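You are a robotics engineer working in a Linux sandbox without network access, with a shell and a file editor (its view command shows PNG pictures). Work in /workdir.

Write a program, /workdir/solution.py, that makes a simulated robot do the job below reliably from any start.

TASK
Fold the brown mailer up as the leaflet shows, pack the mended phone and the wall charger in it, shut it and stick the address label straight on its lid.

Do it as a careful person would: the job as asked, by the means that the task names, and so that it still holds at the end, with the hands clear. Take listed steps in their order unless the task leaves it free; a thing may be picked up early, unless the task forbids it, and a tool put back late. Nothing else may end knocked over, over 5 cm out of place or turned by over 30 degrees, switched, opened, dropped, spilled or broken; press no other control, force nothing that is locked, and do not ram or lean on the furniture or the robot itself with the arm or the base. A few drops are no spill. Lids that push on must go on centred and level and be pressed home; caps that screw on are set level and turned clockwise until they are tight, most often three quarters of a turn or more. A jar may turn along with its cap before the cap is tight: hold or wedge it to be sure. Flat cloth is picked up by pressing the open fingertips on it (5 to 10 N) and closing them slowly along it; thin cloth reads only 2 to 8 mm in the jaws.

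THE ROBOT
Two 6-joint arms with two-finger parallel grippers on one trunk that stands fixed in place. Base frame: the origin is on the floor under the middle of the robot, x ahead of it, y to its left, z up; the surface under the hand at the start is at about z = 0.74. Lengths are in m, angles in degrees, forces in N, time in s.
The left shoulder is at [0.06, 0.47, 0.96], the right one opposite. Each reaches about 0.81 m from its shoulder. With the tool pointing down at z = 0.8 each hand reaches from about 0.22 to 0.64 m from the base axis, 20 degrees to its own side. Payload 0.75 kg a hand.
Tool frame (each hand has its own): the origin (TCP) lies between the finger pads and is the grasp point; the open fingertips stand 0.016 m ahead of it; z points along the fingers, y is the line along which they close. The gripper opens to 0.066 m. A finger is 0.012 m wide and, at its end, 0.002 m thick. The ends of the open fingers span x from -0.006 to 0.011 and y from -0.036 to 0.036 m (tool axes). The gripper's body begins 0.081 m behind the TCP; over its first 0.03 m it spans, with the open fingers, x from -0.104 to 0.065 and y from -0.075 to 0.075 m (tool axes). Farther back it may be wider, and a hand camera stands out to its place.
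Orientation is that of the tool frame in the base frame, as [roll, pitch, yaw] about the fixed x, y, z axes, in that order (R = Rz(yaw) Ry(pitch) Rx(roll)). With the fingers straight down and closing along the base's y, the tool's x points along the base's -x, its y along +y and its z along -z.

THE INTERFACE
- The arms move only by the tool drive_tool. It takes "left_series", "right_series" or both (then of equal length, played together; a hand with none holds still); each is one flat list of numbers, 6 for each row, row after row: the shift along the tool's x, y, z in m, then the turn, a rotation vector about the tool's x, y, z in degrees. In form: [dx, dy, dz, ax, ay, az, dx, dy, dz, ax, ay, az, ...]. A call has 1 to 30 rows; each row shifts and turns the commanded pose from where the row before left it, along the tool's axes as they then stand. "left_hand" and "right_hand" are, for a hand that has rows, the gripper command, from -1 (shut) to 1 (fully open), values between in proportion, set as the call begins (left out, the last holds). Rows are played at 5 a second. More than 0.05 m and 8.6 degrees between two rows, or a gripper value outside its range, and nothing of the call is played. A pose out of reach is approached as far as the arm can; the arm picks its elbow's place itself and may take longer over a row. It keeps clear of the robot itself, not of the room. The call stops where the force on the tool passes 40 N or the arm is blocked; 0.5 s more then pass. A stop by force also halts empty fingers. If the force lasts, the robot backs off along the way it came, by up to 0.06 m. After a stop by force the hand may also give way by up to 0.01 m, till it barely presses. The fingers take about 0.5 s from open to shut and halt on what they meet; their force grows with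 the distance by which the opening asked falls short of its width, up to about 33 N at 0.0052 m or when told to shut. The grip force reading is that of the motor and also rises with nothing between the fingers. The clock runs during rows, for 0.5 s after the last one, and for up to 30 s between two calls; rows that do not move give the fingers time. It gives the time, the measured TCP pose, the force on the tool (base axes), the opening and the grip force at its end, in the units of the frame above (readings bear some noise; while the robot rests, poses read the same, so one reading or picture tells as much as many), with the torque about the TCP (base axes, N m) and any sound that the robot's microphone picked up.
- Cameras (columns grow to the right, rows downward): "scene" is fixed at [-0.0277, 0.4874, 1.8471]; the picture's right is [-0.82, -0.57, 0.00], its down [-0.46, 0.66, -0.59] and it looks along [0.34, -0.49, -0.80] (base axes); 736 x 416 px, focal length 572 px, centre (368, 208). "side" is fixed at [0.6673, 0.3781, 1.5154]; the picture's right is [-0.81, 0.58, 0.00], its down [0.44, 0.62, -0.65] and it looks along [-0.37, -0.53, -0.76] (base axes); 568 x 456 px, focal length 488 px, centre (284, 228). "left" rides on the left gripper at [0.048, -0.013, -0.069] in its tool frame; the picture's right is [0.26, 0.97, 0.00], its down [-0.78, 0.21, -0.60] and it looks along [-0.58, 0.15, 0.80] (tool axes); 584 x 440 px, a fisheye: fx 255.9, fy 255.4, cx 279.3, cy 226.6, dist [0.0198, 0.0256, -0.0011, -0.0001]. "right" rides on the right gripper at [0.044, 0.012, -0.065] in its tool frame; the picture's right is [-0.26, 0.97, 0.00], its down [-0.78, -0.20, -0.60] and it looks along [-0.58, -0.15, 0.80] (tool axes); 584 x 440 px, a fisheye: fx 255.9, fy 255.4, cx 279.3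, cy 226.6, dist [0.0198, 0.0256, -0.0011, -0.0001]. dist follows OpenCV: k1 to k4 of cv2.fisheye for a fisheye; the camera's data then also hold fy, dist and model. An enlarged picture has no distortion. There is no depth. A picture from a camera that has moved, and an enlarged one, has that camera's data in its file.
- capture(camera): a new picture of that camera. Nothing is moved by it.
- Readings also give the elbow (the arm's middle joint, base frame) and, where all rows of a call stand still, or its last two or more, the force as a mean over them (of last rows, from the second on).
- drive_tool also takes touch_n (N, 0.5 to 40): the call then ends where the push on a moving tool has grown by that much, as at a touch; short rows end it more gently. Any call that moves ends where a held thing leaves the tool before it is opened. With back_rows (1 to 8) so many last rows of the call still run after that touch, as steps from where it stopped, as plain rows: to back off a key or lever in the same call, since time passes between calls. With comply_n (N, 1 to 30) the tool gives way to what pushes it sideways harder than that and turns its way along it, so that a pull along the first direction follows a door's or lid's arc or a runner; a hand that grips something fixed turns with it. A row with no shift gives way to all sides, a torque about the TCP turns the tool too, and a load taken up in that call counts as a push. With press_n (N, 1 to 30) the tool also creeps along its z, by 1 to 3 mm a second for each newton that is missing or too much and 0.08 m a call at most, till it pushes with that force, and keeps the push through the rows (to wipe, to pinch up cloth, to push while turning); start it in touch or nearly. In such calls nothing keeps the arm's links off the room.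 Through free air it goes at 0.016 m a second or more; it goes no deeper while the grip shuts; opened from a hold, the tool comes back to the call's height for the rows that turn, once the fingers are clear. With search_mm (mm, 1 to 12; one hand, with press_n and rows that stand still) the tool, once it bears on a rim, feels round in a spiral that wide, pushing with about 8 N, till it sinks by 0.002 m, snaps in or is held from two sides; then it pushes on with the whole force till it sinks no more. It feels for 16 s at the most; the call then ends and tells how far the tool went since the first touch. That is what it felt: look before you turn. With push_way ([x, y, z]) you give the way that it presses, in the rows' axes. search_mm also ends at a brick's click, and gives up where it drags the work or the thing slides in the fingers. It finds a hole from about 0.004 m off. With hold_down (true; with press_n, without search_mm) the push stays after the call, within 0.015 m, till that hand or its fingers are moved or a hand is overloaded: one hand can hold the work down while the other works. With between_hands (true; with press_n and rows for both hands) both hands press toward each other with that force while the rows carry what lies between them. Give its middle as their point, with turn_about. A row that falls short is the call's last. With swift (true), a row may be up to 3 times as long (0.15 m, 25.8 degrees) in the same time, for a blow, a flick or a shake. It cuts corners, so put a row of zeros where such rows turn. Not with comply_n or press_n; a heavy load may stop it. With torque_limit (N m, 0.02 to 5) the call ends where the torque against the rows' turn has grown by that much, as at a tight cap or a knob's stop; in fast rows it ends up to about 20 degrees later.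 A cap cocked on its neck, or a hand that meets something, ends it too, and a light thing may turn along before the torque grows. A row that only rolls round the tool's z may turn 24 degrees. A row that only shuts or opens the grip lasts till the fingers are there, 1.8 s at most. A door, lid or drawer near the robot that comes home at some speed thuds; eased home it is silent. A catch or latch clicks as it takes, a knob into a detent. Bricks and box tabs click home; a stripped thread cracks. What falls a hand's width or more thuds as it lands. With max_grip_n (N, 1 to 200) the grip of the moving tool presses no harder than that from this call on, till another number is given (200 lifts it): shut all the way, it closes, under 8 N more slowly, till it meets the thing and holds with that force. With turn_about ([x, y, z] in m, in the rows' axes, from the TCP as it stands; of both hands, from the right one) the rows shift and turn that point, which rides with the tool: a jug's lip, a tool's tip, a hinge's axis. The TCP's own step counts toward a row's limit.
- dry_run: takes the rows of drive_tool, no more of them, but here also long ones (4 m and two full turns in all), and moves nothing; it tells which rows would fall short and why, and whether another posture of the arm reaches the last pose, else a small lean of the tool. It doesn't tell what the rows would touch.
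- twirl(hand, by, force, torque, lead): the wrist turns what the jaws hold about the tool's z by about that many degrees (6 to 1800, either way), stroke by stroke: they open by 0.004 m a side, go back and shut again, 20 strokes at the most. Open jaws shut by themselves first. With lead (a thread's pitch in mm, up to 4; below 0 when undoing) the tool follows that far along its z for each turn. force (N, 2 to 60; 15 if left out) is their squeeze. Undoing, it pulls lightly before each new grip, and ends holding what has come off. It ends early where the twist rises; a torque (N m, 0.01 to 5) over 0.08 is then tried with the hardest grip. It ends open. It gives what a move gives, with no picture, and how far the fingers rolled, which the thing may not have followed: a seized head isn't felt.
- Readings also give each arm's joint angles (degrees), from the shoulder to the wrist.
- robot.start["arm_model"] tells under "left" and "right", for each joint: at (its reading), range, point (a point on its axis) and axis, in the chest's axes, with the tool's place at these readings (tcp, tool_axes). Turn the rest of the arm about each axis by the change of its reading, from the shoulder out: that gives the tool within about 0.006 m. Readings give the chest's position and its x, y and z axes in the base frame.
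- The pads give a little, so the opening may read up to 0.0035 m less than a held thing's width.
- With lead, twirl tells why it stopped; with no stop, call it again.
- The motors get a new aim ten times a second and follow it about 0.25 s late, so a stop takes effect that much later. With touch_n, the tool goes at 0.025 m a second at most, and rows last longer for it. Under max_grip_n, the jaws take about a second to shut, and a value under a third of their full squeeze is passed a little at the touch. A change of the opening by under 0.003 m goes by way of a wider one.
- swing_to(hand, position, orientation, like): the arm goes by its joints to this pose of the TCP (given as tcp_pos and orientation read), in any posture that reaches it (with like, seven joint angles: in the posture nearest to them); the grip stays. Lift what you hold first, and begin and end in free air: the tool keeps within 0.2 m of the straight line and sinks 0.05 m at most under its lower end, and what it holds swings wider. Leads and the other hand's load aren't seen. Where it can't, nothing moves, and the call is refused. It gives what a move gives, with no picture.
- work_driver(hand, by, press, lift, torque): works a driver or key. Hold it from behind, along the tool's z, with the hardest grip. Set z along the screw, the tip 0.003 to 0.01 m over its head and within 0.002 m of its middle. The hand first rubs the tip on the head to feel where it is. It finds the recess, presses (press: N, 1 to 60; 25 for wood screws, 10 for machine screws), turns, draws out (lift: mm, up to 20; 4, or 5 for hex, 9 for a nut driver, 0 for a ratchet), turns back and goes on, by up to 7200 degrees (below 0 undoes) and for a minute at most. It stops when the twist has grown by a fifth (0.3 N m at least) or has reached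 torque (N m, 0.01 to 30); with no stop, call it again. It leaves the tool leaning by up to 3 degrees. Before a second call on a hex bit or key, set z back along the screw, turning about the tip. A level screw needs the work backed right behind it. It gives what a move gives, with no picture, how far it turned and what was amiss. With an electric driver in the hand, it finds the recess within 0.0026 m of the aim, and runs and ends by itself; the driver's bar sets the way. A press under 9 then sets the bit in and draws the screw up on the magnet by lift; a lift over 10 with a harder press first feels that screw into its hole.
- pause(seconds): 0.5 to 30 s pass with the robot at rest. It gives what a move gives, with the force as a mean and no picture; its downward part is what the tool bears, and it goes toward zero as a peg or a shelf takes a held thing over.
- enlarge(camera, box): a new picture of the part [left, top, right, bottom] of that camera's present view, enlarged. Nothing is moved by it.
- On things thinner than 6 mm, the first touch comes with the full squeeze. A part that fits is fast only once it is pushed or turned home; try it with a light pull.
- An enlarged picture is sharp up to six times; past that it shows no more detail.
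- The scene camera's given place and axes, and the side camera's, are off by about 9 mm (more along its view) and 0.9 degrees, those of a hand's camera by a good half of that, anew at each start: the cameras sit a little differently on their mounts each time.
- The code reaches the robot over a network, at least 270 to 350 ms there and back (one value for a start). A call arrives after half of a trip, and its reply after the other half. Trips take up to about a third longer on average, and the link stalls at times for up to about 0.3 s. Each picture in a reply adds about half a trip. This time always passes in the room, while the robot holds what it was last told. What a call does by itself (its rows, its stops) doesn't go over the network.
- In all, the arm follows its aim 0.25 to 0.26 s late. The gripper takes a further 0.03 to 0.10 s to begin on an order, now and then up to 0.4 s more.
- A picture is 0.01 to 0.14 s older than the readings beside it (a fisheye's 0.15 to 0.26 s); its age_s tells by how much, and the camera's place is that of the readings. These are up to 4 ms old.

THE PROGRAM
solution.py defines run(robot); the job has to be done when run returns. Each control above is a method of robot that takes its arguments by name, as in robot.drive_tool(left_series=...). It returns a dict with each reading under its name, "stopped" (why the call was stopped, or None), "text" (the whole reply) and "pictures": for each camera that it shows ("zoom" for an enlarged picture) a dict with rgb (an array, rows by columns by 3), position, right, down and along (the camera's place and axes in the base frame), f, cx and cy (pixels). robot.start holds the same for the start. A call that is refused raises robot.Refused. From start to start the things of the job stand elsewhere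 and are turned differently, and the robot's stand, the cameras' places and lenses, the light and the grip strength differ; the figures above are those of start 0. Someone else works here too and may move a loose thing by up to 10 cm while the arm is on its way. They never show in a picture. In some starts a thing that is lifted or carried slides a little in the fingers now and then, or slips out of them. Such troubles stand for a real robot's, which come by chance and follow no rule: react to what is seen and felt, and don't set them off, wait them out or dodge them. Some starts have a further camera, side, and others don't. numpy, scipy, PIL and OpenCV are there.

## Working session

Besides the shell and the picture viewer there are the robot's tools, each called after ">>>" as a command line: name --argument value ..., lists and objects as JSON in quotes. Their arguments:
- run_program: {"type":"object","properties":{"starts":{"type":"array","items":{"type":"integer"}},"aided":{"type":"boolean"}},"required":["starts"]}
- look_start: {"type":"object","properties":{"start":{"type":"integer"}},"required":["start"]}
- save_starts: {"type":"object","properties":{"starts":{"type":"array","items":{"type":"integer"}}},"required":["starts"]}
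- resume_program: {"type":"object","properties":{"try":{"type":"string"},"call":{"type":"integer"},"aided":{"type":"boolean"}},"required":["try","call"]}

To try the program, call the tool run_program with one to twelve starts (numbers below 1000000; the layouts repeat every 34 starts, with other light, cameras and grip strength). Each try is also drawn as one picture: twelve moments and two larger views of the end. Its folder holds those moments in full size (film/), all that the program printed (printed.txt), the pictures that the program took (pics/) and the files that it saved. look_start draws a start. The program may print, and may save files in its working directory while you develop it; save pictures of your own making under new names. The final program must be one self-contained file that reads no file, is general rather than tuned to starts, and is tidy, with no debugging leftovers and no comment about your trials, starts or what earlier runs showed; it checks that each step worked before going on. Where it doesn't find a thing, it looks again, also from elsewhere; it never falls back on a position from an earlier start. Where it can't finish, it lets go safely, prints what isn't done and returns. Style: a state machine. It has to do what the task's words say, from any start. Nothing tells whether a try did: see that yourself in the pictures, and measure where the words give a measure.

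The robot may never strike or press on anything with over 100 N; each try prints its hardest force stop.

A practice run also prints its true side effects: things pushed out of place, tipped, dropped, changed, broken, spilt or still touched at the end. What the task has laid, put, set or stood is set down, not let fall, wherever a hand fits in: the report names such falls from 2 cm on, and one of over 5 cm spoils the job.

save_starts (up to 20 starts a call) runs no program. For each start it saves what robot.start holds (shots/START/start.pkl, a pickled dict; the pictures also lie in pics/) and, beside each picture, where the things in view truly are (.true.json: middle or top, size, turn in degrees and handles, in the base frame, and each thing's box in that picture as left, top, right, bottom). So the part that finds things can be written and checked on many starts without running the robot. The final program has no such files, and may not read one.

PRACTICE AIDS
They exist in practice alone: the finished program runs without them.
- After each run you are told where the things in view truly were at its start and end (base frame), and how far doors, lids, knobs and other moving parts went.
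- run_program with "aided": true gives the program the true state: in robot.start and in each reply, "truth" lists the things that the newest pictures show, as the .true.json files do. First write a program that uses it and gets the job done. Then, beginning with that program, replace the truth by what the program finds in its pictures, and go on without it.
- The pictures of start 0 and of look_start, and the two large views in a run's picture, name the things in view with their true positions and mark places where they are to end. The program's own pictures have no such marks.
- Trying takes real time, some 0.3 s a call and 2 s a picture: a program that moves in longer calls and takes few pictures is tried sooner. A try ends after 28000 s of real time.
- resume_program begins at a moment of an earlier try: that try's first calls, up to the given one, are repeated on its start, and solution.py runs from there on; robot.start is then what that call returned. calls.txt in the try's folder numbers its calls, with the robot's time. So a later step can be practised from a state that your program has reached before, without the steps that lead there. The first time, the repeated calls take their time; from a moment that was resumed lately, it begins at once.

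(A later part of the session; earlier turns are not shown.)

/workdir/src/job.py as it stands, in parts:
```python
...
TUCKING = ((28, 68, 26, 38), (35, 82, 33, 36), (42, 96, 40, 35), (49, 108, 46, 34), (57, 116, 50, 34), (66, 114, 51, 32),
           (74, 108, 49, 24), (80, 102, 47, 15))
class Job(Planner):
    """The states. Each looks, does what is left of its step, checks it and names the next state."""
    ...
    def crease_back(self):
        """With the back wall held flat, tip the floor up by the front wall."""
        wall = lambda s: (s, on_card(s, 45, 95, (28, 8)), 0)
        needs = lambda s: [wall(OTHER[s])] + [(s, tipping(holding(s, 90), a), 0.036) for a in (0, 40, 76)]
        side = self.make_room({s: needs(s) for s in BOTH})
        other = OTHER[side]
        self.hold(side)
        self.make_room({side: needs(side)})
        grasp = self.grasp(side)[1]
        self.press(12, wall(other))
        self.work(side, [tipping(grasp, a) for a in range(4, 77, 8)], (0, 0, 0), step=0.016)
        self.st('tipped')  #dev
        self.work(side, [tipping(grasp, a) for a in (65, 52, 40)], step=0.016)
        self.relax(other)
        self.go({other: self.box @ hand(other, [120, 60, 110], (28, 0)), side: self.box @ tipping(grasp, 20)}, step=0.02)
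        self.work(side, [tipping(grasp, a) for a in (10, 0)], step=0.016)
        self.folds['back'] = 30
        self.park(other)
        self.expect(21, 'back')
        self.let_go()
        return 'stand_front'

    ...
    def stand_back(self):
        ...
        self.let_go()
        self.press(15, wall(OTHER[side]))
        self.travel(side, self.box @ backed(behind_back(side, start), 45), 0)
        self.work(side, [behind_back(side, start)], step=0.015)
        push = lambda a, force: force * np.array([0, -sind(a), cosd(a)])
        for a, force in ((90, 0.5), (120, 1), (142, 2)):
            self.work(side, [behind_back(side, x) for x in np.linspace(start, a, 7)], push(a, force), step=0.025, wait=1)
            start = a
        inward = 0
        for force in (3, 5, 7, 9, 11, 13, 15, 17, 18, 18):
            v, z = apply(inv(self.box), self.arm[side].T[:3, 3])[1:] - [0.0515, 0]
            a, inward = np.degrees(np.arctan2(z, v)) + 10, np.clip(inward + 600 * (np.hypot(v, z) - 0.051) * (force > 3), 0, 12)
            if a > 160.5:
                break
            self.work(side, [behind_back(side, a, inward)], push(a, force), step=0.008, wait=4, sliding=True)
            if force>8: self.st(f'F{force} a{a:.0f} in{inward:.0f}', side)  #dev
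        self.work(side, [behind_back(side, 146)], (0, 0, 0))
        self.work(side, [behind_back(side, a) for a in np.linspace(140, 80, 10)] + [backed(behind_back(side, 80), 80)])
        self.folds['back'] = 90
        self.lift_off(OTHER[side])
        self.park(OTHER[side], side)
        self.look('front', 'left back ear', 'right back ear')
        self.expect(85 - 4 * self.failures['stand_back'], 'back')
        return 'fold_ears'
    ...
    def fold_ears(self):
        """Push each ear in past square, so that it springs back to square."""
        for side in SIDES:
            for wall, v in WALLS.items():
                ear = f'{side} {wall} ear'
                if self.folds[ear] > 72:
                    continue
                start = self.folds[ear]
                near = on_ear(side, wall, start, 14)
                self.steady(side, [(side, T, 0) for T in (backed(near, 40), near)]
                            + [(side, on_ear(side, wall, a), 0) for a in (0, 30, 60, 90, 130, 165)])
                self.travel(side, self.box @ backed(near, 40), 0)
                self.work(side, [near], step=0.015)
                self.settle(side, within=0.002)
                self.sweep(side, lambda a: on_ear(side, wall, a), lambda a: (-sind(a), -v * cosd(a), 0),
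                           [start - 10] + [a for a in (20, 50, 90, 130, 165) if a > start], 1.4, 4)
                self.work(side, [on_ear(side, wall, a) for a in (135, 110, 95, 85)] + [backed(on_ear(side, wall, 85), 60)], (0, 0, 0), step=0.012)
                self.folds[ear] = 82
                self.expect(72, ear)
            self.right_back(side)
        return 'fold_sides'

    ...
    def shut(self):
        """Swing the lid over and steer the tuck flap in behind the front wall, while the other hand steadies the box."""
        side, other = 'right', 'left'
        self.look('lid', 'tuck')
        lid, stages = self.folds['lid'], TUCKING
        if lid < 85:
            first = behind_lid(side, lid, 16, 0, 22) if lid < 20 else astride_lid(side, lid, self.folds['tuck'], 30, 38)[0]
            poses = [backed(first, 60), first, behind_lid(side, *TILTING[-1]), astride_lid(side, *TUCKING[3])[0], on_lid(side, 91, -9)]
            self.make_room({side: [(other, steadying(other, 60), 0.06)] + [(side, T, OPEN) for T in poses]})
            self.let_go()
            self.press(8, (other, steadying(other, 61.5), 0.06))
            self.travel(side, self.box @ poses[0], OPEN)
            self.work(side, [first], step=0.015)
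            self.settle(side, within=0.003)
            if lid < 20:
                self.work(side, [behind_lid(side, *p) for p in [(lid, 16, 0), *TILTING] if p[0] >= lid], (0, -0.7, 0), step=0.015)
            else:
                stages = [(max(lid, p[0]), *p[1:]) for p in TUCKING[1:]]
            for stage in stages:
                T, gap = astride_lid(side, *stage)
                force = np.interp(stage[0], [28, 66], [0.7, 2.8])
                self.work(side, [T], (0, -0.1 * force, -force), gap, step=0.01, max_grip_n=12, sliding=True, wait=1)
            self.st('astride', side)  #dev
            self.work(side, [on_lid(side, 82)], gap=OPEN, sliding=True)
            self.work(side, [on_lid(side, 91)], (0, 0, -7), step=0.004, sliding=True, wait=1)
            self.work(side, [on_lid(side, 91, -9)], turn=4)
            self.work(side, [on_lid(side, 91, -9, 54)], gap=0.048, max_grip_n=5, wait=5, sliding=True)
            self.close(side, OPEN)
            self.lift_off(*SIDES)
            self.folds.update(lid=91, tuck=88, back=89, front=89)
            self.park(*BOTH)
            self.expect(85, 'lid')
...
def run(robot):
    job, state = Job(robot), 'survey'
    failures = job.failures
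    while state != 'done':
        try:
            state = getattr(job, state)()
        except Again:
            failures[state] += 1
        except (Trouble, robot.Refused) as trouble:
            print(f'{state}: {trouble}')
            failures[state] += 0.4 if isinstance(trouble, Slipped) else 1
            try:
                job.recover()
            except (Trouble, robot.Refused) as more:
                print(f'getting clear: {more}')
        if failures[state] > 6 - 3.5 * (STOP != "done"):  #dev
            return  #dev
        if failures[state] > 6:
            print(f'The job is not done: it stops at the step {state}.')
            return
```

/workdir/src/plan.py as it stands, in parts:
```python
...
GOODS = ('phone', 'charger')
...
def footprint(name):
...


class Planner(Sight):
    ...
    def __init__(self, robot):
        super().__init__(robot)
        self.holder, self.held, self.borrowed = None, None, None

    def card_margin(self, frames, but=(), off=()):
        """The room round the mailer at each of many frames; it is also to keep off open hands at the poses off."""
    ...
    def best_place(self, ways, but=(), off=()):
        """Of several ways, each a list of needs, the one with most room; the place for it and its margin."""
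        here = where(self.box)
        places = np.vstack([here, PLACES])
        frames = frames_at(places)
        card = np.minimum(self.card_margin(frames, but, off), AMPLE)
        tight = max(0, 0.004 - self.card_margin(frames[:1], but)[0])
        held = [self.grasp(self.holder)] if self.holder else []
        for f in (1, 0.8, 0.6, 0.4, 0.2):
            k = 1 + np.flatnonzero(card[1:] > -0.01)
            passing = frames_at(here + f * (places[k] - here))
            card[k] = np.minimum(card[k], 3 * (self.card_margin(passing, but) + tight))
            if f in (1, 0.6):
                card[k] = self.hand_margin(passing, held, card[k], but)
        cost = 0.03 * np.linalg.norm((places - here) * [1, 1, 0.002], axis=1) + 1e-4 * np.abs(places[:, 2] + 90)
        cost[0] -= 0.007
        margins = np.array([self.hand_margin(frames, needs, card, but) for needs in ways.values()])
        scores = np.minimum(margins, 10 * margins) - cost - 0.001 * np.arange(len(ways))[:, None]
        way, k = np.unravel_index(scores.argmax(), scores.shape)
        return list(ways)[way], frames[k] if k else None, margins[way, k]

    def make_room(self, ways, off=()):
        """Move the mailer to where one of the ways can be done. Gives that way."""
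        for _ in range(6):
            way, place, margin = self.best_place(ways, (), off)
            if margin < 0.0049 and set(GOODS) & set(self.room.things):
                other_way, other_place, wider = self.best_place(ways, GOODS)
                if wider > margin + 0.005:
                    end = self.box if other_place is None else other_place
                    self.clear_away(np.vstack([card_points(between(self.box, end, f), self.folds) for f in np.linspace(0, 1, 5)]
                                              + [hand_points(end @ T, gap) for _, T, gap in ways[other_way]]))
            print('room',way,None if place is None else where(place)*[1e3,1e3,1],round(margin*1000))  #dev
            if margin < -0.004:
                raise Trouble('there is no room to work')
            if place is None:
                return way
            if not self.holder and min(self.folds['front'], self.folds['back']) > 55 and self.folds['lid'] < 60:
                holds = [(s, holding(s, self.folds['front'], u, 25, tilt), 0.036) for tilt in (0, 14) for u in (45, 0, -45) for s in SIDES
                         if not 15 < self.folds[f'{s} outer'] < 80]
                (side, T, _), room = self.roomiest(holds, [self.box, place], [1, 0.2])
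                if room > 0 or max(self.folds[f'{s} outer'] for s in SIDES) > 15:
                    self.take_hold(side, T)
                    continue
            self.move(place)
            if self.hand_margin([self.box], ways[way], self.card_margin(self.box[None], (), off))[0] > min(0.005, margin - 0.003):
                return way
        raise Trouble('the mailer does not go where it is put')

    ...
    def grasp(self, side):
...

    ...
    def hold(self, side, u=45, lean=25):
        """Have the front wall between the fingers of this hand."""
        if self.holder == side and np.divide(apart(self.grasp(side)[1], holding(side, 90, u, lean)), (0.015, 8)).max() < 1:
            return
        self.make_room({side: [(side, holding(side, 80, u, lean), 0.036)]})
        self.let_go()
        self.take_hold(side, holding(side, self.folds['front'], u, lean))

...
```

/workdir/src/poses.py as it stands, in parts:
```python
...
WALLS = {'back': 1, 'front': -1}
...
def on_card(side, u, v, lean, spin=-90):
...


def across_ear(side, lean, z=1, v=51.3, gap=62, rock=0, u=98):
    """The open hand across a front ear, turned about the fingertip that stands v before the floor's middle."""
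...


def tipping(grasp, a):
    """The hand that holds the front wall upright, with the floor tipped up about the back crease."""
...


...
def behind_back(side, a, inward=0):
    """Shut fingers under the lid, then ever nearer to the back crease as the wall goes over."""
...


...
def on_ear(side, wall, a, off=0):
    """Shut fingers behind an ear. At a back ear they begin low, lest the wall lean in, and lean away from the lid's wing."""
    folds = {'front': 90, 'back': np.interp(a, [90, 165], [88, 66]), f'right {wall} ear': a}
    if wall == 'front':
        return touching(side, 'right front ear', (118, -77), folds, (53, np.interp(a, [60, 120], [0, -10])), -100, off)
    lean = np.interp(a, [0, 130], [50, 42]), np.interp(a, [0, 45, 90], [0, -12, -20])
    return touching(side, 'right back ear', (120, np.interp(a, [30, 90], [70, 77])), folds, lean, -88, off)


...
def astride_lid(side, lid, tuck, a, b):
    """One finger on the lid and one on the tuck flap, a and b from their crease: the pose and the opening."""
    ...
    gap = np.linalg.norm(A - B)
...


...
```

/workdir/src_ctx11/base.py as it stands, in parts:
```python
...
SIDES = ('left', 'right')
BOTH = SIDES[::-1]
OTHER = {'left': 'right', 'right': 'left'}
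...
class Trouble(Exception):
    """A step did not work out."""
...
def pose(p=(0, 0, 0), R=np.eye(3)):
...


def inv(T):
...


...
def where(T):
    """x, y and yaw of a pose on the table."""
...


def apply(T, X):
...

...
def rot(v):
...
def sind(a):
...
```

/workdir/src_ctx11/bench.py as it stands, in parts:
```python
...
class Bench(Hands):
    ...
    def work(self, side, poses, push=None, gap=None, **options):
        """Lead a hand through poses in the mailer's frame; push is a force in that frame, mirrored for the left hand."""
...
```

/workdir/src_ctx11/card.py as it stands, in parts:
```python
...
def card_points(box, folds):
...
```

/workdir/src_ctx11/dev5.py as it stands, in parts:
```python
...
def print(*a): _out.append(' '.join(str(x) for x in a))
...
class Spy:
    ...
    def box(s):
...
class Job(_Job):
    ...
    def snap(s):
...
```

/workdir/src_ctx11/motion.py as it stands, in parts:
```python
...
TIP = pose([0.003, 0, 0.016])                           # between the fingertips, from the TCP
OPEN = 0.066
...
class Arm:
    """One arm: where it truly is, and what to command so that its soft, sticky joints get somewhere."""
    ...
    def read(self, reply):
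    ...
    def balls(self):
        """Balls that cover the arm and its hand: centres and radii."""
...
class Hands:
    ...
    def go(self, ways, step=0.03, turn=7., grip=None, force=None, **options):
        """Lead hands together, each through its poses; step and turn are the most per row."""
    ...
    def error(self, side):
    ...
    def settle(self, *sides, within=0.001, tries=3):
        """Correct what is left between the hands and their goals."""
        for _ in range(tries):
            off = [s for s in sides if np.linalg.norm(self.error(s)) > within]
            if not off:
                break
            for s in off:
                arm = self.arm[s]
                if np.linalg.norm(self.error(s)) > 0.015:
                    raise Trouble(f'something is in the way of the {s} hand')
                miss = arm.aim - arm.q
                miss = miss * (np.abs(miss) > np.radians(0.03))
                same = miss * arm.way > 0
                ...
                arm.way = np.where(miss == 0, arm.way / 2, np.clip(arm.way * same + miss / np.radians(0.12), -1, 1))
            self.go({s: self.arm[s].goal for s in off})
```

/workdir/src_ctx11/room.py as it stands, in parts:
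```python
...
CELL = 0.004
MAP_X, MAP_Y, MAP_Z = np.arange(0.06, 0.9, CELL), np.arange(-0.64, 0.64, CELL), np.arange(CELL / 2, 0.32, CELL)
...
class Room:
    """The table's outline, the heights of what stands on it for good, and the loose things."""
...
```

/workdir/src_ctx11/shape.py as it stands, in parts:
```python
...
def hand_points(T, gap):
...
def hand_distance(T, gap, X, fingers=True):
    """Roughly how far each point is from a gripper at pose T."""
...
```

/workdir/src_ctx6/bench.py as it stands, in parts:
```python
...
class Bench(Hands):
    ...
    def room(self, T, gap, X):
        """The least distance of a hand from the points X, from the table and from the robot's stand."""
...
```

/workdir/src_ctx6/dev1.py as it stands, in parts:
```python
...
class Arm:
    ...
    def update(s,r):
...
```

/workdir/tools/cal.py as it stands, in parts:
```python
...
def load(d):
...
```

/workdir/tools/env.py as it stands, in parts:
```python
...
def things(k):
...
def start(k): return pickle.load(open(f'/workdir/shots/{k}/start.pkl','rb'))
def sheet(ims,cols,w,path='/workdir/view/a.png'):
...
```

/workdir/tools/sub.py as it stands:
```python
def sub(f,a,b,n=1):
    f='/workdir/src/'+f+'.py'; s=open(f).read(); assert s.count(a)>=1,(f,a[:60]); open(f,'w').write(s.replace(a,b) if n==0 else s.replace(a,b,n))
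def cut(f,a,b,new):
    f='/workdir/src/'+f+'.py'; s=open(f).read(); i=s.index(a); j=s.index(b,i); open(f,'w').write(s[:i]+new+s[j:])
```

View /workdir/runs/083_start0/film.png

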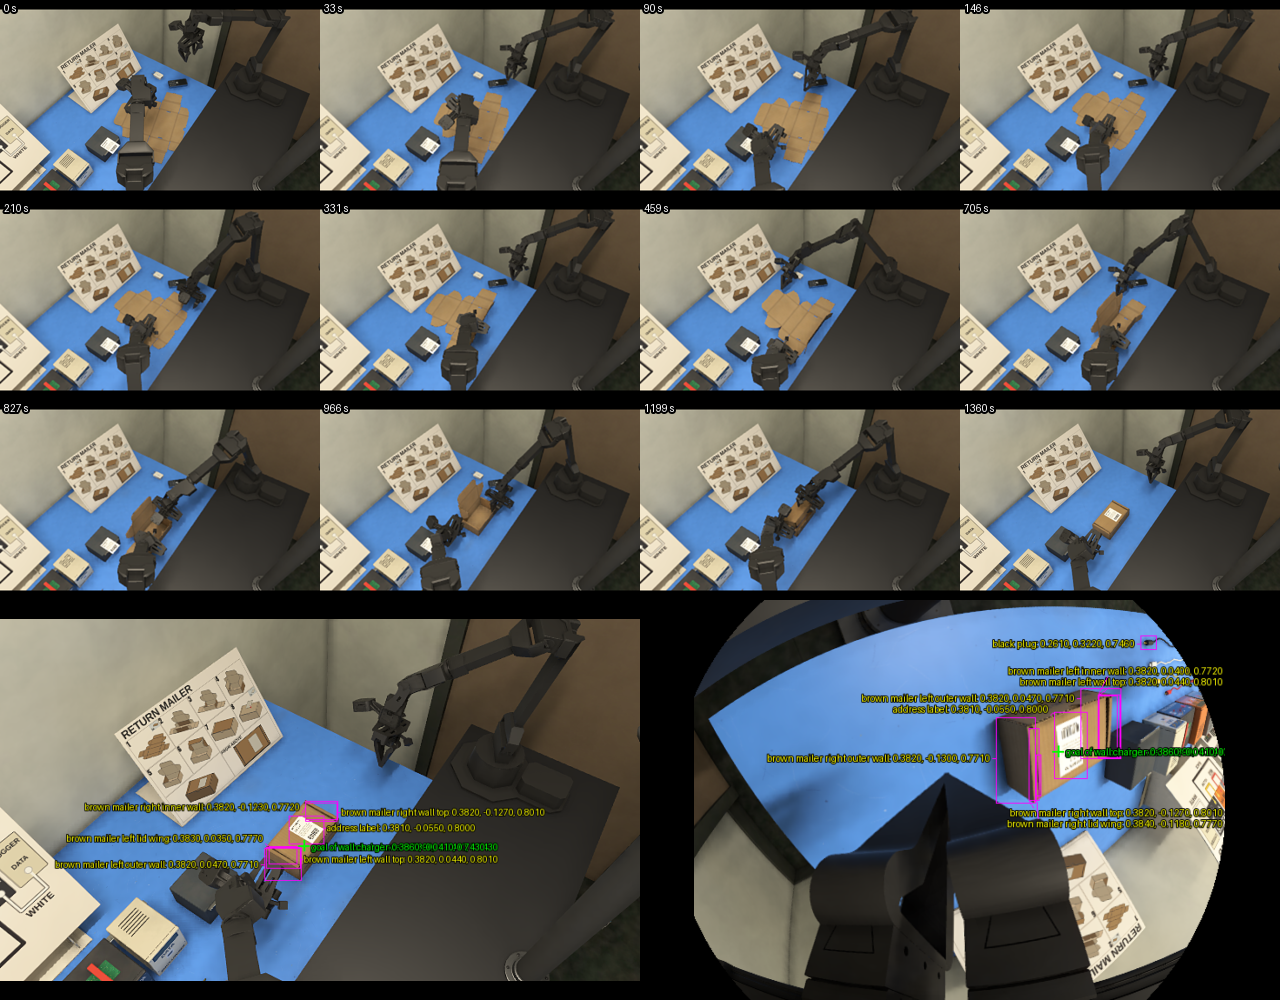

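```bash
cd /workdir; for k in 0 12 20; do echo "--- $k"; grep -E "!!|STOP|astride|label|packed|inhand|pinched|route|fetch|aside|SOUND|F1[5-8] " runs/083_start$k/out.txt | cut -c1-150; done; sed -n '/== .* shut/,$p' runs/083_start12/out.txt | cut -c1-150 | head -12; sed -n '1,/crease_back/p' runs/083_start9/out.txt | grep -E "room|==|!!|aside|fetch" | cut -c1-150; python3 tools/lg.py 083_start9 320 323
```

```text
--- 0
  #108 STOP stopped in row 2 (right hand): the held thing left the tool; the commanded pose is now the
  #109 STOP stopped (right hand): the held thing left the tool; the commanded pose is now the measured
  !! [('fold_ears', 1709), ('steady', 1695), ('hold', 1392)] box(31,-2,0,t1) Louter=2 Lwing=-0 back=85
  !! [('fold_ears', 1709), ('steady', 1695), ('hold', 1392)] box(0,0,-0,t1) 
route 15 -2
  #606 SOUND click
  #676 SOUND click
packed [ 3.1  0.8 11. ] 0 0
route 11 12
route 11 17
packed [-1.9  1.8 28. ] 180 0
  #867 STOP stopped in row 3 (right hand): the held thing left the tool; the commanded pose is now the
  #872 STOP stopped in row 2 (right hand): the held thing left the tool; the commanded pose is now the
 #876 astride r 19,-23,70 e(-0,-0,1) g49.4/4 Ltop=91 Linner=89 back=91 lid=75 tuck=108
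== #889 t1225 stick_label
 #926 pinched l -240,36,84 e(3,4,9) g0.1/33 
inhand [-1.5 -1.6 -0.2] 1.3771748707206939
== #956 t1314 press_label
label [13.3 -1.  60. ] 1.0 [0.052, 0.074, 0.0]
--- 12
route 21 -3
route 15 -2
  !! [('fold_ears', 1718), ('expect', 1548)] 
  #546 SOUND click
  #610 SOUND click
packed [-0.4  2.4 11. ] -1 0
packed [ 4.6  2.4 28. ] 181 0
 #791 astride r 20,-22,71 e(1,1,3) g50.1/7 box(1,-3,-2) back=91 lid=70 tuck=117
== #803 t1116 stick_label
 #838 pinched l -212,100,78 e(1,-2,3) g2.5/33 
inhand [ 1.1  2.7 -1. ] 0.22723025818380904
== #862 t1197 press_label
label [17.3  1.  60. ] 0.0 [0.052, 0.074, 0.0]
--- 20
 #301 F15 a159 in0 r 8,8,22 e(-2,1,1) g0.0/23 box(2,-2,-1) Rbear=-54 Lbear=-54 lid=-5 back=156 front=74
route 10 -1
  #504 SOUND click
  #572 SOUND click
packed [-2.1  1.7 11. ] 0 0
packed [-4.3  3.6 28. ] 0 0
  #741 STOP stopped in row 3 (right hand): the held thing left the tool; the commanded pose is now the
  #746 STOP stopped in row 2 (right hand): the held thing left the tool; the commanded pose is now the
  #747 STOP stopped (right hand): the held thing left the tool; the commanded pose is now the measured
 #750 astride r 20,-21,70 e(1,1,2) g50.7/7 box(0,-2,-1) lid=72 back=91 tuck=115
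== #761 t1129 stick_label
 #796 pinched l -234,75,86 e(0,1,11) g0.0/33 
inhand [-0.8  2.5 -0.7] 1.0155104008808564
== #823 t1218 press_label
label [15.   0.6 60. ] 0.5763343749973586 [0.052, 0.074, 0.0]
== #770 t1060 shut
room right None 13
 #791 astride r 20,-22,71 e(1,1,3) g50.1/7 box(1,-3,-2) back=91 lid=70 tuck=117
  #803 look box(2,-4,-2) front=89 lid=92 tuck=87
== #803 t1116 stick_label
room (0, 0) [387.5 -40.  -90. ] 16
 #838 pinched l -212,100,78 e(1,-2,3) g2.5/33 
inhand [ 1.1  2.7 -1. ] 0.22723025818380904
 #852 over l 16,-11,113 e(0,0,-1) g0.1/33 r 99,38,119 e(-2,-2,-0) g0.0/23 
== #862 t1197 press_label
label [17.3  1.  60. ] 0.0 [0.052, 0.074, 0.0]
== #897 t1236 end {'Louter': 90, 'Ltop': 90, 'Lbear': 89, 'Linner': 90, 'Lfear': 89, 'Lwing': 90, 'back': 90, 'front': 89, 'Rinner': 91, 'Rtop': 88, '
== #0 t0 survey
== #58 t98 clear_table
== #58 t98 crease_front
aside phone [  0.5  -0.3 -90. ] 0.054122195429334614 0.004130661867558956
  !! [('crease_front', 1557), ('make_room', 1273), ('clear_away', 1499)] 
== #80 t129 crease_front
aside charger [   0.5   -0.4 -120. ] 0.08372128707730352 0.016
== #103 t177 crease_front
room right [ 312.5 -160.   -65. ] 12
== #243 t362 stand_front
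room right [ 325. -160.  -45.] 16
== #307 t443 stand_front
== #307 t443 crease_back
320 drive l rows5 [355.5 -53.4 760.5] F[-5.  8.  4.] q[ 61.  48.  79.  -0.  22. 111.] g0 
321 drive l rows2 [355.5 -54.1 759.6] F[ 2. -2. 12.] q[ 61.  48.  79.  -1.  23. 112.] g0 
322 drive r rows10 [ 360.  -206.1  864.4] F[-1. -1. -1.] q[30. 26. 97. 24. 73. 63.] g2 stopped in row 10 (right hand): the force on the t
323 swing l rows0 [366.3 -45.6 772. ] F[-1.  3.  1.] q[ 59.  47.  79.  -1.  25. 111.] g0 
```

```bash
cd /workdir; grep -A3 -B6 "fold_ears', 1709" runs/083_start0/out.txt | cut -c1-170 | head -36; grep -B9 -A4 "fold_ears', 1718" runs/083_start12/out.txt | cut -c1-170;  grep -A4 "'clear_away', 1499" runs/083_start9/out.txt | cut -c1-170; sed -n '/== #103/,/== #307/p' runs/083_start9/out.txt | cut -c1-150 | head -60; grep -h " F1[1-8] a" runs/083_start{0,3,12}/out.txt | cut -c1-150
```

```text
 #341 F11 a154 in2 r 6,8,28 e(-4,-3,5) g0.2/25 box(0,2,1) Lbear=-39 back=152 front=80 Rbear=-39
 #342 F13 a157 in3 r 6,6,24 e(-4,-5,3) g0.2/25 box(0,2,1) Lbear=-57 back=157 lid=-7 front=76 Rbear=-57
  #352 look box(2,-2,-1) Lbear=-29 back=92 lid=0 Rbear=-29
== #356 t493 fold_ears
room right [337.5 -60.  -90. ] 16
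  #361 look box(5,1,1) Lwing=3
  !! [('fold_ears', 1709), ('steady', 1695), ('hold', 1392)] box(31,-2,0,t1) Louter=2 Lwing=-0 back=85
fold_ears: something is in the way of the left hand
  #368 look box(31,-2,0) 
== #374 t514 fold_ears
room right [ 337.5 -100.   -90. ] 16
  #384 look box(-19,-27,-2,t1) back=78 Rwing=-8
  !! [('fold_ears', 1709), ('steady', 1695), ('hold', 1392)] box(0,0,-0,t1) 
fold_ears: the mailer has been moved
  #391 look box(-0,2,1) lid=-4 Rbear=-22 Rwing=-1
== #397 t536 fold_ears
  #342 look box(-1,-8,1) back=75 front=89 Rbear=-22
room left [ 387.5 -120.   -90. ] 6
route 15 -2
 #356 20 F0.5 l -117,27,11 e(7,-24,-9) g0.3/26 Lbear=46 back=93
 #357 50 F0.5 l -110,10,14 e(2,-19,-9) g0.3/26 Lbear=61
 #358 90 F0.5 l -86,-5,19 e(2,-22,-9) g0.3/25 Lbear=37
 #361 130 F2.5 l -65,12,24 e(1,-17,-9) g0.3/26 
 #364 165 F3.4 l -57,46,23 e(-5,-3,-7) g0.3/26 Lbear=16 back=74
  #369 look Lbear=28
  !! [('fold_ears', 1718), ('expect', 1548)] 
fold_ears: the left back ear stands at 28 degrees
  #376 look front=83
== #382 t514 fold_ears
room right None 16
  !! [('crease_front', 1557), ('make_room', 1273), ('clear_away', 1499)] 
crease_front: the phone has been moved
== #80 t129 crease_front
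aside charger [   0.5   -0.4 -120. ] 0.08372128707730352 0.016
== #103 t177 crease_front
== #103 t177 crease_front
room right [ 312.5 -160.   -65. ] 12
  #126 look box(-11,4,-6) 
 #157 landed r 99,-83,0 e(1,-1,0) g61.4/0 
 #159 squeezed r 98,-82,-0 e(0,0,0) g49.5/23 
 #162 rocked r 146,-85,8 e(4,2,0) g57.8/0 
 #178 landed r 98,-83,1 e(0,-0,0) g61.4/0 
 #180 squeezed r 99,-81,1 e(1,1,0) g51.0/27 
 #181 turned r 98,-79,5 e(0,-0,-0) g42.3/0 
 #184 rocked r 149,-86,14 e(7,1,1) g58.5/0 
 #197 landed r 98,-83,0 e(0,-1,1) g61.0/0 
 #199 squeezed r 98,-84,-0 e(0,-1,0) g49.0/17 
 #202 rocked r 145,-87,8 e(3,1,0) g57.9/0 
 #220 landed r 98,-81,-0 e(0,2,-0) g62.0/0 
 #222 squeezed r 98,-82,-1 e(0,1,-1) g51.7/26 
 #223 turned r 98,-81,3 e(-0,-2,-2) g51.7/26 front=10
 #224 turned r 98,-78,12 e(0,-2,-2) g51.4/25 front=27 Rfear=-2
 #225 turned r 98,-73,19 e(0,-2,-0) g51.4/24 front=44
 #226 turned r 98,-69,23 e(0,-1,1) g51.4/24 front=55 Rfear=-5
 #227 turned r 99,-77,12 e(1,-0,-0) g51.5/25 front=26 Rfear=-2
 #230 rocked r 151,-78,23 e(9,1,1) g58.3/0 front=21 Rfear=1
== #243 t362 stand_front
room right [ 325. -160.  -45.] 16
  #261 look box(-1,3,-4) 
 #290 push r 26,-111,10 e(1,4,3) g0.0/22 
 #291 push r 27,-102,25 e(2,4,2) g0.0/22 box(-1,2,1) front=40
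 #292 push r 27,-87,39 e(2,4,2) g0.0/22 box(-1,3,1) front=59
 #293 push r 26,-62,47 e(1,1,1) g0.0/22 box(-1,3,1) front=86
 #297 front l -58,29,1 e(-4,-1,-1) g0.0/26 r 25,-15,27 e(0,-3,3) g0.0/22 box(-1,3,2) Lfear=-24 front=146 Rfear=-24
  #307 look box(-1,3,2) Lfear=-9 front=80 Rfear=-9
== #307 t443 stand_front
 #341 F11 a154 in2 r 6,8,28 e(-4,-3,5) g0.2/25 box(0,2,1) Lbear=-39 back=152 front=80 Rbear=-39
 #342 F13 a157 in3 r 6,6,24 e(-4,-5,3) g0.2/25 box(0,2,1) Lbear=-57 back=157 lid=-7 front=76 Rbear=-57
 #476 F11 a153 in9 r 4,6,27 e(-6,-12,6) g0.0/26 box(-2,7,3) Lbear=-50 back=155 Rbear=-50 front=59
 #477 F13 a159 in11 r 4,3,20 e(-6,-13,4) g0.0/26 box(-2,7,3) Lbear=-75 back=162 Rbear=-75 lid=1 front=46
 #287 F11 a155 in4 r 5,7,27 e(-5,-6,5) g0.2/26 box(1,3,1) Lbear=-46 back=154 lid=-7 Rbear=-46
 #288 F13 a159 in5 r 5,5,22 e(-5,-7,3) g0.2/25 box(1,3,1) Lbear=-65 back=159 front=80 lid=-14 Rbear=-65
```

```bash
cd /workdir; cat > /tmp/c.py <<'P'
exec(open('/workdir/tools/env.py').read())
np.set_printoptions(precision=0,suppress=True)
for run,n0 in (('083_start9',321),('083_start0',None),('083_start12',None)):
    log,looks=pickle.load(open(f'/workdir/runs/{run}/log.pkl','rb'))
    st=start(int(run.split('start')[1])); arms={s:Arm(s,st) for s in SIDES}
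    if n0 is None:
        n0=int([l for l in open(f'/workdir/runs/{run}/out.txt') if 'tipped' in l][0].split()[0][1:])-1
    L=[l for l in looks if l['pics'][0][0]<n0][-1]; box=inv(L['truth']['D'])@L['box']; print(run,where(box)*[1e3,1e3,1])
    for n,c,a,r in log:
        if n==n0:
            for s in SIDES: arms[s].read(r)
        if n==n0+1:
            s=[h for h in SIDES if h+'_series' in a][0]; o=OTHER[s]; T=arms[s].measured; rows=np.array(a[s+'_series']).reshape(-1,6)
            X=np.vstack([hand_points(arms[o].T,0)]); B=arms[o].balls()[:36]
            for row in rows:
                T=T@pose(row[:3],rot(np.radians(row[3:]))); H=hand_points(T@TIP,0)
                print(apply(inv(box),(T@TIP)[:3,3])*1000,round(hand_distance(T@TIP,0,X).min()*1000),round((np.linalg.norm(H[:,None]-B[:,:3],axis=2)-B[:,3]).min()*1000),end=' | ')
            print(); print(r['text'] if 'text' in r else {k:v for k,v in r.items() if 'force' in k or 'torque' in k or k=='stopped'})
P
OMP_NUM_THREADS=1 python3 /tmp/c.py; grep -E "room|tipped|STOP|==" runs/082_start9/out.txt | cut -c1-140 | sed -n 5,30p
```

```text
083_start9 [ 331. -157.  -43.]
[ 48. -54.  51.] 65 190 | [ 48. -47.  68.] 68 184 | [ 48. -43.  82.] 74 181 | [ 48. -37.  96.] 82 178 | [ 47. -30. 109.] 93 174 | [ 47. -21. 121.] 95 170 | [ 46. -13. 122.] 88 165 | [ 46.  -1. 131.] 80 161 | [ 46.  12. 137.] 72 157 | [ 46.  26. 142.] 62 154 | 
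{'stopped': 'stopped in row 10 (right hand): the force on the tool passed its limit at 40 N (the readings are from after the stop); the commanded pose is now the measured one', 'left_force': [-3.2, 5.8, 4.5], 'left_torque': [-0.11, -0.04, -0.02], 'left_finger_force': 25.7, 'right_force': [-0.8, -1.4, -1.2], 'right_torque': [-0.19, 0.03, 0.09], 'right_finger_force': 33.2}
083_start0 [386. -63. -82.]
[-46. -60.  41.] 56 170 | [-47. -53.  55.] 58 163 | [-48. -48.  69.] 61 158 | [-48. -42.  82.] 68 152 | [-48. -34.  95.] 75 147 | [-48. -25. 106.] 78 142 | [-50. -14. 108.] 71 137 | [-51.  -3. 107.] 63 133 | [-51.  10. 113.] 62 128 | [-51.  23. 118.] 59 123 | 
{'stopped': None, 'left_force': [-11.3, 11.1, 2.0], 'left_torque': [-0.12, 0.2, 0.09], 'left_finger_force': 33.2, 'right_force': [-0.3, 2.2, 14.6], 'right_torque': [0.19, 0.11, -0.09], 'right_finger_force': 25.1}
083_start12 [354. -79. -56.]
[ 51. -55.  43.] 60 184 | [ 52. -53.  57.] 57 180 | [ 52. -48.  71.] 63 176 | [ 52. -42.  84.] 68 171 | [ 52. -34.  97.] 75 166 | [ 53. -28.  97.] 73 161 | [ 53. -17. 107.] 76 156 | [ 53.  -4. 115.] 69 151 | [ 53.   9. 121.] 69 146 | [ 53.  23. 126.] 67 141 | 
{'stopped': None, 'left_force': [0.2, 0.0, 11.6], 'left_torque': [-0.17, -0.09, 0.04], 'left_finger_force': 25.6, 'right_force': [-10.6, -8.4, 0.7], 'right_torque': [0.08, 0.17, 0.23], 'right_finger_force': 33.3}
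== #103 t177 crease_front
room right [ 312.5 -160.   -65. ] 12
== #196 t298 stand_front
room right [ 325. -120.  -45.] 16
== #263 t383 stand_front
== #263 t383 crease_back
room right None 13
room right None 16
room right None 14
  #278 STOP stopped in row 10 (right hand): the force on the tool passed its limit at 40 N (the readin
== #295 t425 crease_back
room right None 13
room right None 15
room right None 14
  #310 STOP stopped in row 10 (right hand): the force on the tool passed its limit at 40 N (the readin
== #327 t468 crease_back
room right [ 300. -100.  -70.] 16
room right None 16
room right None 16
 #374 tipped l -45,97,2 e(-0,2,-1) g0.0/26 r 47,21,129 e(-0,-5,-2) g1.7/33 box(1,3,2,t70) front=23 back=69
== #391 t549 stand_front
== #391 t549 stand_back
room right [ 262.5 -120.   -95. ] 16
== #457 t633 fold_ears
room right [ 337.5 -120.   -90. ] 16
== #471 t651 fold_ears
```

```bash
cd /workdir; cat > tools/tr.py <<'P'
# python3 tools/tr.py RUN N0 N1 : fingertip places in the box frame (of the last look before N0)
exec(open('/workdir/tools/env.py').read()); import zlib
np.set_printoptions(precision=0,suppress=True)
run,n0,n1=sys.argv[1],int(sys.argv[2]),int(sys.argv[3])
log,looks=pickle.load(open(f'/workdir/runs/{run}/log.pkl','rb')); snaps,keep=pickle.load(open(f'/workdir/runs/{run}/snaps.pkl','rb'))
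st=pickle.loads(zlib.decompress(keep)); d=pickle.loads(zlib.decompress(snaps[max(k for k in snaps if k<=n1)]))
arms={s:Arm(s,{**start(0),**st}) for s in SIDES}
for s in SIDES: arms[s].offset,arms[s].base=d['arms'][s]['offset'],d['arms'][s]['base']
for n,c,a,r in log:
    if n0<=n<=n1 and c in('drive_tool','swing_to'):
        L=[l for l in looks if l['pics'][0][0]<n][-1]; box=L['truth']['box'] if L['truth'] else L['box']; o=f'{n} '
        for s in SIDES:
            arms[s].read(r); T=inv(box)@arms[s].T; o+=f"{s[0]}{'*' if s+'_series' in a else ' '}{T[:3,3]*1000} g{arms[s].gap*1000:.0f}/{arms[s].squeeze:.0f} F{box[:3,:3].T@r[s+'_force']} "
        print(o,(r['stopped'] or '')[:40])
P
OMP_NUM_THREADS=1 python3 tools/tr.py 083_start3 978 1001; echo;  OMP_NUM_THREADS=1 python3 tools/tr.py 083_start12 776 791;  OMP_NUM_THREADS=1 python3 tools/tr.py 083_start12 350 357
```

```text
982 l*[-86.  -1.  82.] g60/0 F[-6. -5.  3.] r [212. -95. 162.] g40/0 F[-2.  1. -1.]  
987 l*[-86.  -0.  64.] g60/0 F[-1.  1.  5.] r [212. -95. 162.] g40/0 F[-1.  2. -1.]  
988 l*[-87.  -0.  64.] g60/0 F[ 1.  1. 13.] r [212. -95. 162.] g40/0 F[-1.  1. -1.]  
989 l [-87.  -0.  64.] g60/0 F[-3. -2. 15.] r*[ 40. 117. 224.] g66/0 F[ 10. -12.  -3.]  
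990 l [-87.  -0.  64.] g60/0 F[-3. -1. 14.] r*[ 33. 117. 168.] g66/0 F[-6.  8.  3.]  
991 l [-87.  -0.  63.] g60/0 F[-2. -2. 14.] r*[ 22. 116. 118.] g66/0 F[-1.  1.  3.]  
992 l [-87.  -0.  63.] g60/0 F[-2. -0. 15.] r*[ 19. 115. 115.] g66/0 F[-10.  15.  -1.]  
993 l [-85.  -4.  63.] g60/0 F[-0. -0. 14.] r*[ 24.   7. 158.] g66/1 F[-11.  18.   4.]  
994 l [-86.  -3.  63.] g60/0 F[-0. -1. 13.] r*[ 23.   2. 149.] g63/9 F[-4.  8.  8.]  
995 l [-86.  -3.  62.] g60/0 F[-1. -0. 13.] r*[ 23.  -0. 140.] g61/10 F[-2.  6. 11.]  
996 l [-86.  -3.  62.] g60/0 F[-1. -1. 14.] r*[ 24.   0. 124.] g59/9 F[-1.  6. 11.]  
997 l [-86.  -3.  62.] g60/0 F[-1. -1. 13.] r*[ 24.   1. 112.] g56/10 F[2. 6. 7.]  
998 l [-86.  -3.  62.] g60/0 F[-0. -1. 13.] r*[ 25.   0. 100.] g52/9 F[-0.  7.  8.]  
999 l [-86.  -3.  62.] g60/1 F[-2. -1. 14.] r*[25. -1. 93.] g51/8 F[ 1.  7. 11.]  
1000 l [-86.  -3.  62.] g60/0 F[-1. -1. 14.] r*[24. -1. 88.] g52/12 F[ 4.  3. 18.]  
1001 l [-86.  -3.  62.] g60/1 F[-1. -0. 13.] r*[24.  0. 88.] g51/10 F[ 8. -1. 17.]  

778 l*[-86.   1.  63.] g60/0 F[1. 1. 4.] r [219. -57. 160.] g41/0 F[-2.  4. -2.]  
779 l*[-89.  -1.  59.] g60/0 F[ 1.  1. 11.] r [219. -57. 160.] g41/0 F[-1.  3. -2.]  
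780 l [-89.  -1.  59.] g60/0 F[ 1.  2. 10.] r*[ 28. 117. 172.] g66/0 F[0. 1. 3.]  
781 l [-90.  -1.  59.] g60/0 F[ 1.  2. 10.] r*[ 17. 116. 111.] g66/0 F[0. 0. 3.]  
782 l [-90.  -1.  59.] g60/0 F[ 1.  2. 11.] r*[ 19. 118. 110.] g66/0 F[-8.  8. -2.]  
783 l [-90.  -1.  58.] g60/0 F[1. 1. 9.] r*[ 22.   1. 159.] g66/1 F[-9. 11.  3.]  
784 l [-90.  -1.  58.] g60/0 F[ 1.  1. 10.] r*[ 22.  -1. 149.] g64/10 F[-1.  6.  7.]  
785 l [-90.  -1.  58.] g60/0 F[-0.  0. 11.] r*[ 23.  -3. 136.] g63/10 F[-1.  5. 10.]  
786 l [-90.  -1.  58.] g60/0 F[ 1.  1. 11.] r*[ 23.  -2. 120.] g60/9 F[-1.  6.  8.]  
787 l [-90.  -1.  58.] g60/0 F[-0.  1. 10.] r*[ 23.  -1. 108.] g56/8 F[-1.  7.  8.]  
788 l [-90.  -1.  58.] g60/0 F[0. 1. 9.] r*[22. -2. 97.] g52/7 F[-0.  6.  9.]  
789 l [-90.  -1.  58.] g60/0 F[ 0.  1. 10.] r*[ 20. -16.  81.] g53/2 F[-1.  3.  2.]  
790 l [-90.  -1.  58.] g60/0 F[1. 1. 9.] r*[ 20. -21.  72.] g50/4 F[-1.  2.  7.]  
791 l [-90.  -1.  58.] g60/0 F[-0.  1. 11.] r*[ 20. -22.  71.] g50/7 F[ 5. -4.  8.]  
350 l [-285.  -85.  161.] g0/26 F[ 3.  2. -1.] r*[ 46. -52.  33.] g2/33 F[-1. -1.  2.]  
351 l*[-123.  105.   44.] g0/26 F[ -6. -10.   4.] r [ 47. -53.  33.] g2/33 F[-2. -0.  1.]  
352 l*[-96. 113.  22.] g0/26 F[-11.  -9.   6.] r [ 48. -52.  33.] g2/33 F[ 0. -0.  3.]  
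353 l*[-95. 111.  23.] g0/25 F[-2.  2.  7.] r [ 48. -52.  33.] g2/33 F[-1.  0.  3.]  
354 l*[-95. 111.  23.] g0/26 F[ 3. 12.  2.] r [ 48. -52.  33.] g2/33 F[-0.  1.  3.]  
355 l*[-95. 110.  23.] g0/26 F[ 2. 11.  4.] r [ 48. -52.  33.] g2/32 F[-1.  0.  3.]  
356 l*[-115.   24.   11.] g0/26 F[ 5.  6. -7.] r [ 48. -52.  33.] g2/33 F[-0.  0.  3.]  
357 l*[-108.    7.   14.] g0/26 F[ 4.  6. -7.] r [ 48. -52.  33.] g2/33 F[ 1. -0.  4.]  
```

```bash
cd /workdir; cat > /tmp/e.py <<'P'
exec(open('/workdir/tools/sub.py').read())
# tipping by measured angle
sub('job',"""        self.work(side, [tipping(grasp, a) for a in range(4, 77, 8)], (0, 0, 0), step=0.016)
""","""        self.work(side, [tipping(grasp, a) for a in range(4, 61, 8)], (0, 0, 0), step=0.016)
        for a in (66, 71, 76, 80):
            self.work(side, [tipping(grasp, a)], step=0.016)
            if self.grasp(side)[1][1, 3] > tipping(grasp, 65)[1, 3]:
                break
""")
sub('job',"[tipping(grasp, a) for a in (65, 52, 40)]","[tipping(grasp, a) for a in (62, 52, 40)]")
# back wall: finer last steps
cut('job',"        inward = 0\n","            if force>8","""        inward, force = 0, 1
        while force < 18:
            v, z = apply(inv(self.box), self.arm[side].T[:3, 3])[1:] - [0.0515, 0]
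            a, inward = np.degrees(np.arctan2(z, v)) + 10, np.clip(inward + 600 * (np.hypot(v, z) - 0.051) * (force > 1), 0, 7)
            if a > 159.5:
                break
            force += np.clip((160 - a) / 3, 1, 2)
            self.work(side, [behind_back(side, a, inward)], push(a, force), step=0.008, wait=4, sliding=True)
""")
sub('job',"if force>8: self.st(f'F{force} a","if force>10: self.st(f'F{force:.0f} a")
# ears bent backward
sub('poses',"""    folds = {'front': 90, 'back': np.interp(a, [90, 165], [88, 66]), f'right {wall} ear': a}
""","""    if a < 0:
        return pose([0, -WALLS[wall] * 0.05 * sind(a), 0]) @ on_ear(side, wall, 0, off)
    folds = {'front': 90, 'back': np.interp(a, [90, 165], [88, 66]), f'right {wall} ear': a}
""")
sub('job',"[start - 10] + [a for a in (20, 50, 90, 130, 165) if a > start]","[start - 10] + [a for a in (-5, 20, 50, 90, 130, 165) if a > start + 8]")
# settle keeps no trim against an obstacle
sub('motion',"""        for _ in range(tries):
            off = [s for s in sides if np.linalg.norm(self.error(s)) > within]""","""        trims = {s: self.arm[s].trim for s in sides}
        for _ in range(tries):
            off = [s for s in sides if np.linalg.norm(self.error(s)) > within]""")
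sub('motion',"""            self.go({s: self.arm[s].goal for s in off})
""","""            self.go({s: self.arm[s].goal for s in off})
        for s in sides:
            if np.linalg.norm(self.error(s)) > 0.005:       # it leans on something
                self.arm[s].trim = trims[s]
""")
# holds
sub('plan',"for tilt in (0, 14) for u","for tilt in (0, 6) for u")
sub('plan',"self.folds['back']) > 55 and","self.folds['back']) > 45 and")
sub('plan',"(0.015, 8)).max() < 1:","(0.015, 4)).max() < 1:")
# shut
cut('job',"            for stage in stages:\n","            self.st('astride'","""            forward = 0.3
            for stage in stages + stages[-1:] * 3:
                T, gap = astride_lid(side, *stage)
                self.work(side, [T], (0, -forward, -np.interp(stage[0], [28, 66], [0.7, 2.8])), gap, step=0.01, max_grip_n=12, sliding=True, wait=1)
                lag = self.grasp(side)[1][1, 3] - T[1, 3]
                forward = np.clip(forward + 70 * (lag - 0.002) * (stage[0] > 45), 0.3, 4)
                if stage[0] > 45: self.st(f'lid {stage[0]} F{forward:.1f}', side)  #dev
                if stage == stages[-1] and lag < 0.005:
                    break
""")
sub('job',"            self.st('astride', side)  #dev\n","""            if lag > 0.012:
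                raise Trouble('the lid does not go down')
""")
sub('job',"lid, stages = self.folds['lid'], TUCKING","lid, stages = self.folds['lid'], list(TUCKING)")
# do not fail twice at one place
sub('plan',"self.holder, self.held, self.borrowed = None, None, None","self.holder, self.held, self.borrowed, self.spoilt = None, None, None, []")
sub('plan',"""        cost[0] -= 0.007
""","""        cost[0] -= 0.007
        for place in self.spoilt:
            cost += 0.008 * np.exp(-np.sum(((places - place) / [0.04, 0.06, 15]) ** 2, 1))
""")
sub('job',"""        try:
            state = getattr(job, state)()
        except Again:""","""        try:
            state, job.spoilt = getattr(job, state)(), []
        except Again:""")
sub('job',"""            failures[state] += 0.4 if isinstance(trouble, Slipped) else 1
""","""            failures[state] += 0.4 if isinstance(trouble, Slipped) else 1
            job.spoilt.append(where(job.box))
""")
P
python3 /tmp/e.py; cat > tools/snap.py <<'P'
exec(open('/workdir/tools/env.py').read()); import zlib
def restore(run,n=None):
    snaps,keep=pickle.load(open(f'/workdir/runs/{run}/snaps.pkl','rb')); n=max(k for k in snaps if n is None or k<=n)
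    class R: start={**start(0),**pickle.loads(zlib.decompress(keep))}
    g=Job(R); d=pickle.loads(zlib.decompress(snaps[n])); d.pop('truth')
    for h,a in d.pop('arms').items(): g.arm[h].__dict__.update(a)
    th=d.pop('things'); g.__dict__.update(d); g.room=Room(d['relief'][0],np.float32(d['relief'][1]),th); return g
def show_room(g,extra=()):
    t,h=g.relief; im=np.zeros(t.shape+(3,),np.float32); im[t]=(40,60,160); im[h>0]=np.clip(80+np.float32(h[h>0])[:,None]*800,0,255)
    im=np.ascontiguousarray(cv2.resize(im,None,fx=3,fy=3,interpolation=0))
    def dots(X,c):
        for x in X: cv2.circle(im,(int((x[1]-MAP_Y[0])/CELL*3),int((x[0]-MAP_X[0])/CELL*3)),1,c,-1)
    dots(card_points(g.box,g.folds),(200,140,60))
    for n,T in g.room.things.items(): dots(apply(T,footprint(n)),(255,0,0))
    for X in extra: dots(X,(0,255,0))
    return im[::-1,::-1]
P
cat > /tmp/c.py <<'P'
exec(open('/workdir/tools/snap.py').read())
g=restore('083_start25')
floor = lambda s: (s, on_card(s, 62, -5, (32, 0)), 0)
for turns in (((-2, 0, 98), (56, 0, 98), (26, 22, 98), (0, 22, 98), (0, 10, 146)),((-2, 0, 98), (56, 0, 98), (26, 22, 98), (0, 22, 98))):
  ways={s: [floor(OTHER[s])] + [(s, across_ear(s, a, rock=rock, u=u), OPEN) for a, rock, u in turns] for s in BOTH}
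  for but in ((),GOODS,GOODS+('label','feeder')):
    w,p,m=g.best_place(ways,but); print(but,w,None if p is None else where(p),m)
print(g.card_margin(g.box[None]))
sheet([show_room(g)],1,900)
P
OMP_NUM_THREADS=1 python3 /tmp/c.py
```

```text
() right [  0.313  -0.    -70.   ] -0.004083749372512102
('phone', 'charger') right [  0.313  -0.    -70.   ] -0.003685632560977145
('phone', 'charger', 'label', 'feeder') left [   0.313    0.16  -115.   ] 0.003656854387372732
() right [  0.313  -0.    -70.   ] -0.003685632560977145
('phone', 'charger') right [  0.313  -0.    -70.   ] -0.003685632560977145
('phone', 'charger', 'label', 'feeder') left [   0.313    0.16  -115.   ] 0.003656854387372732
[0.006]
```

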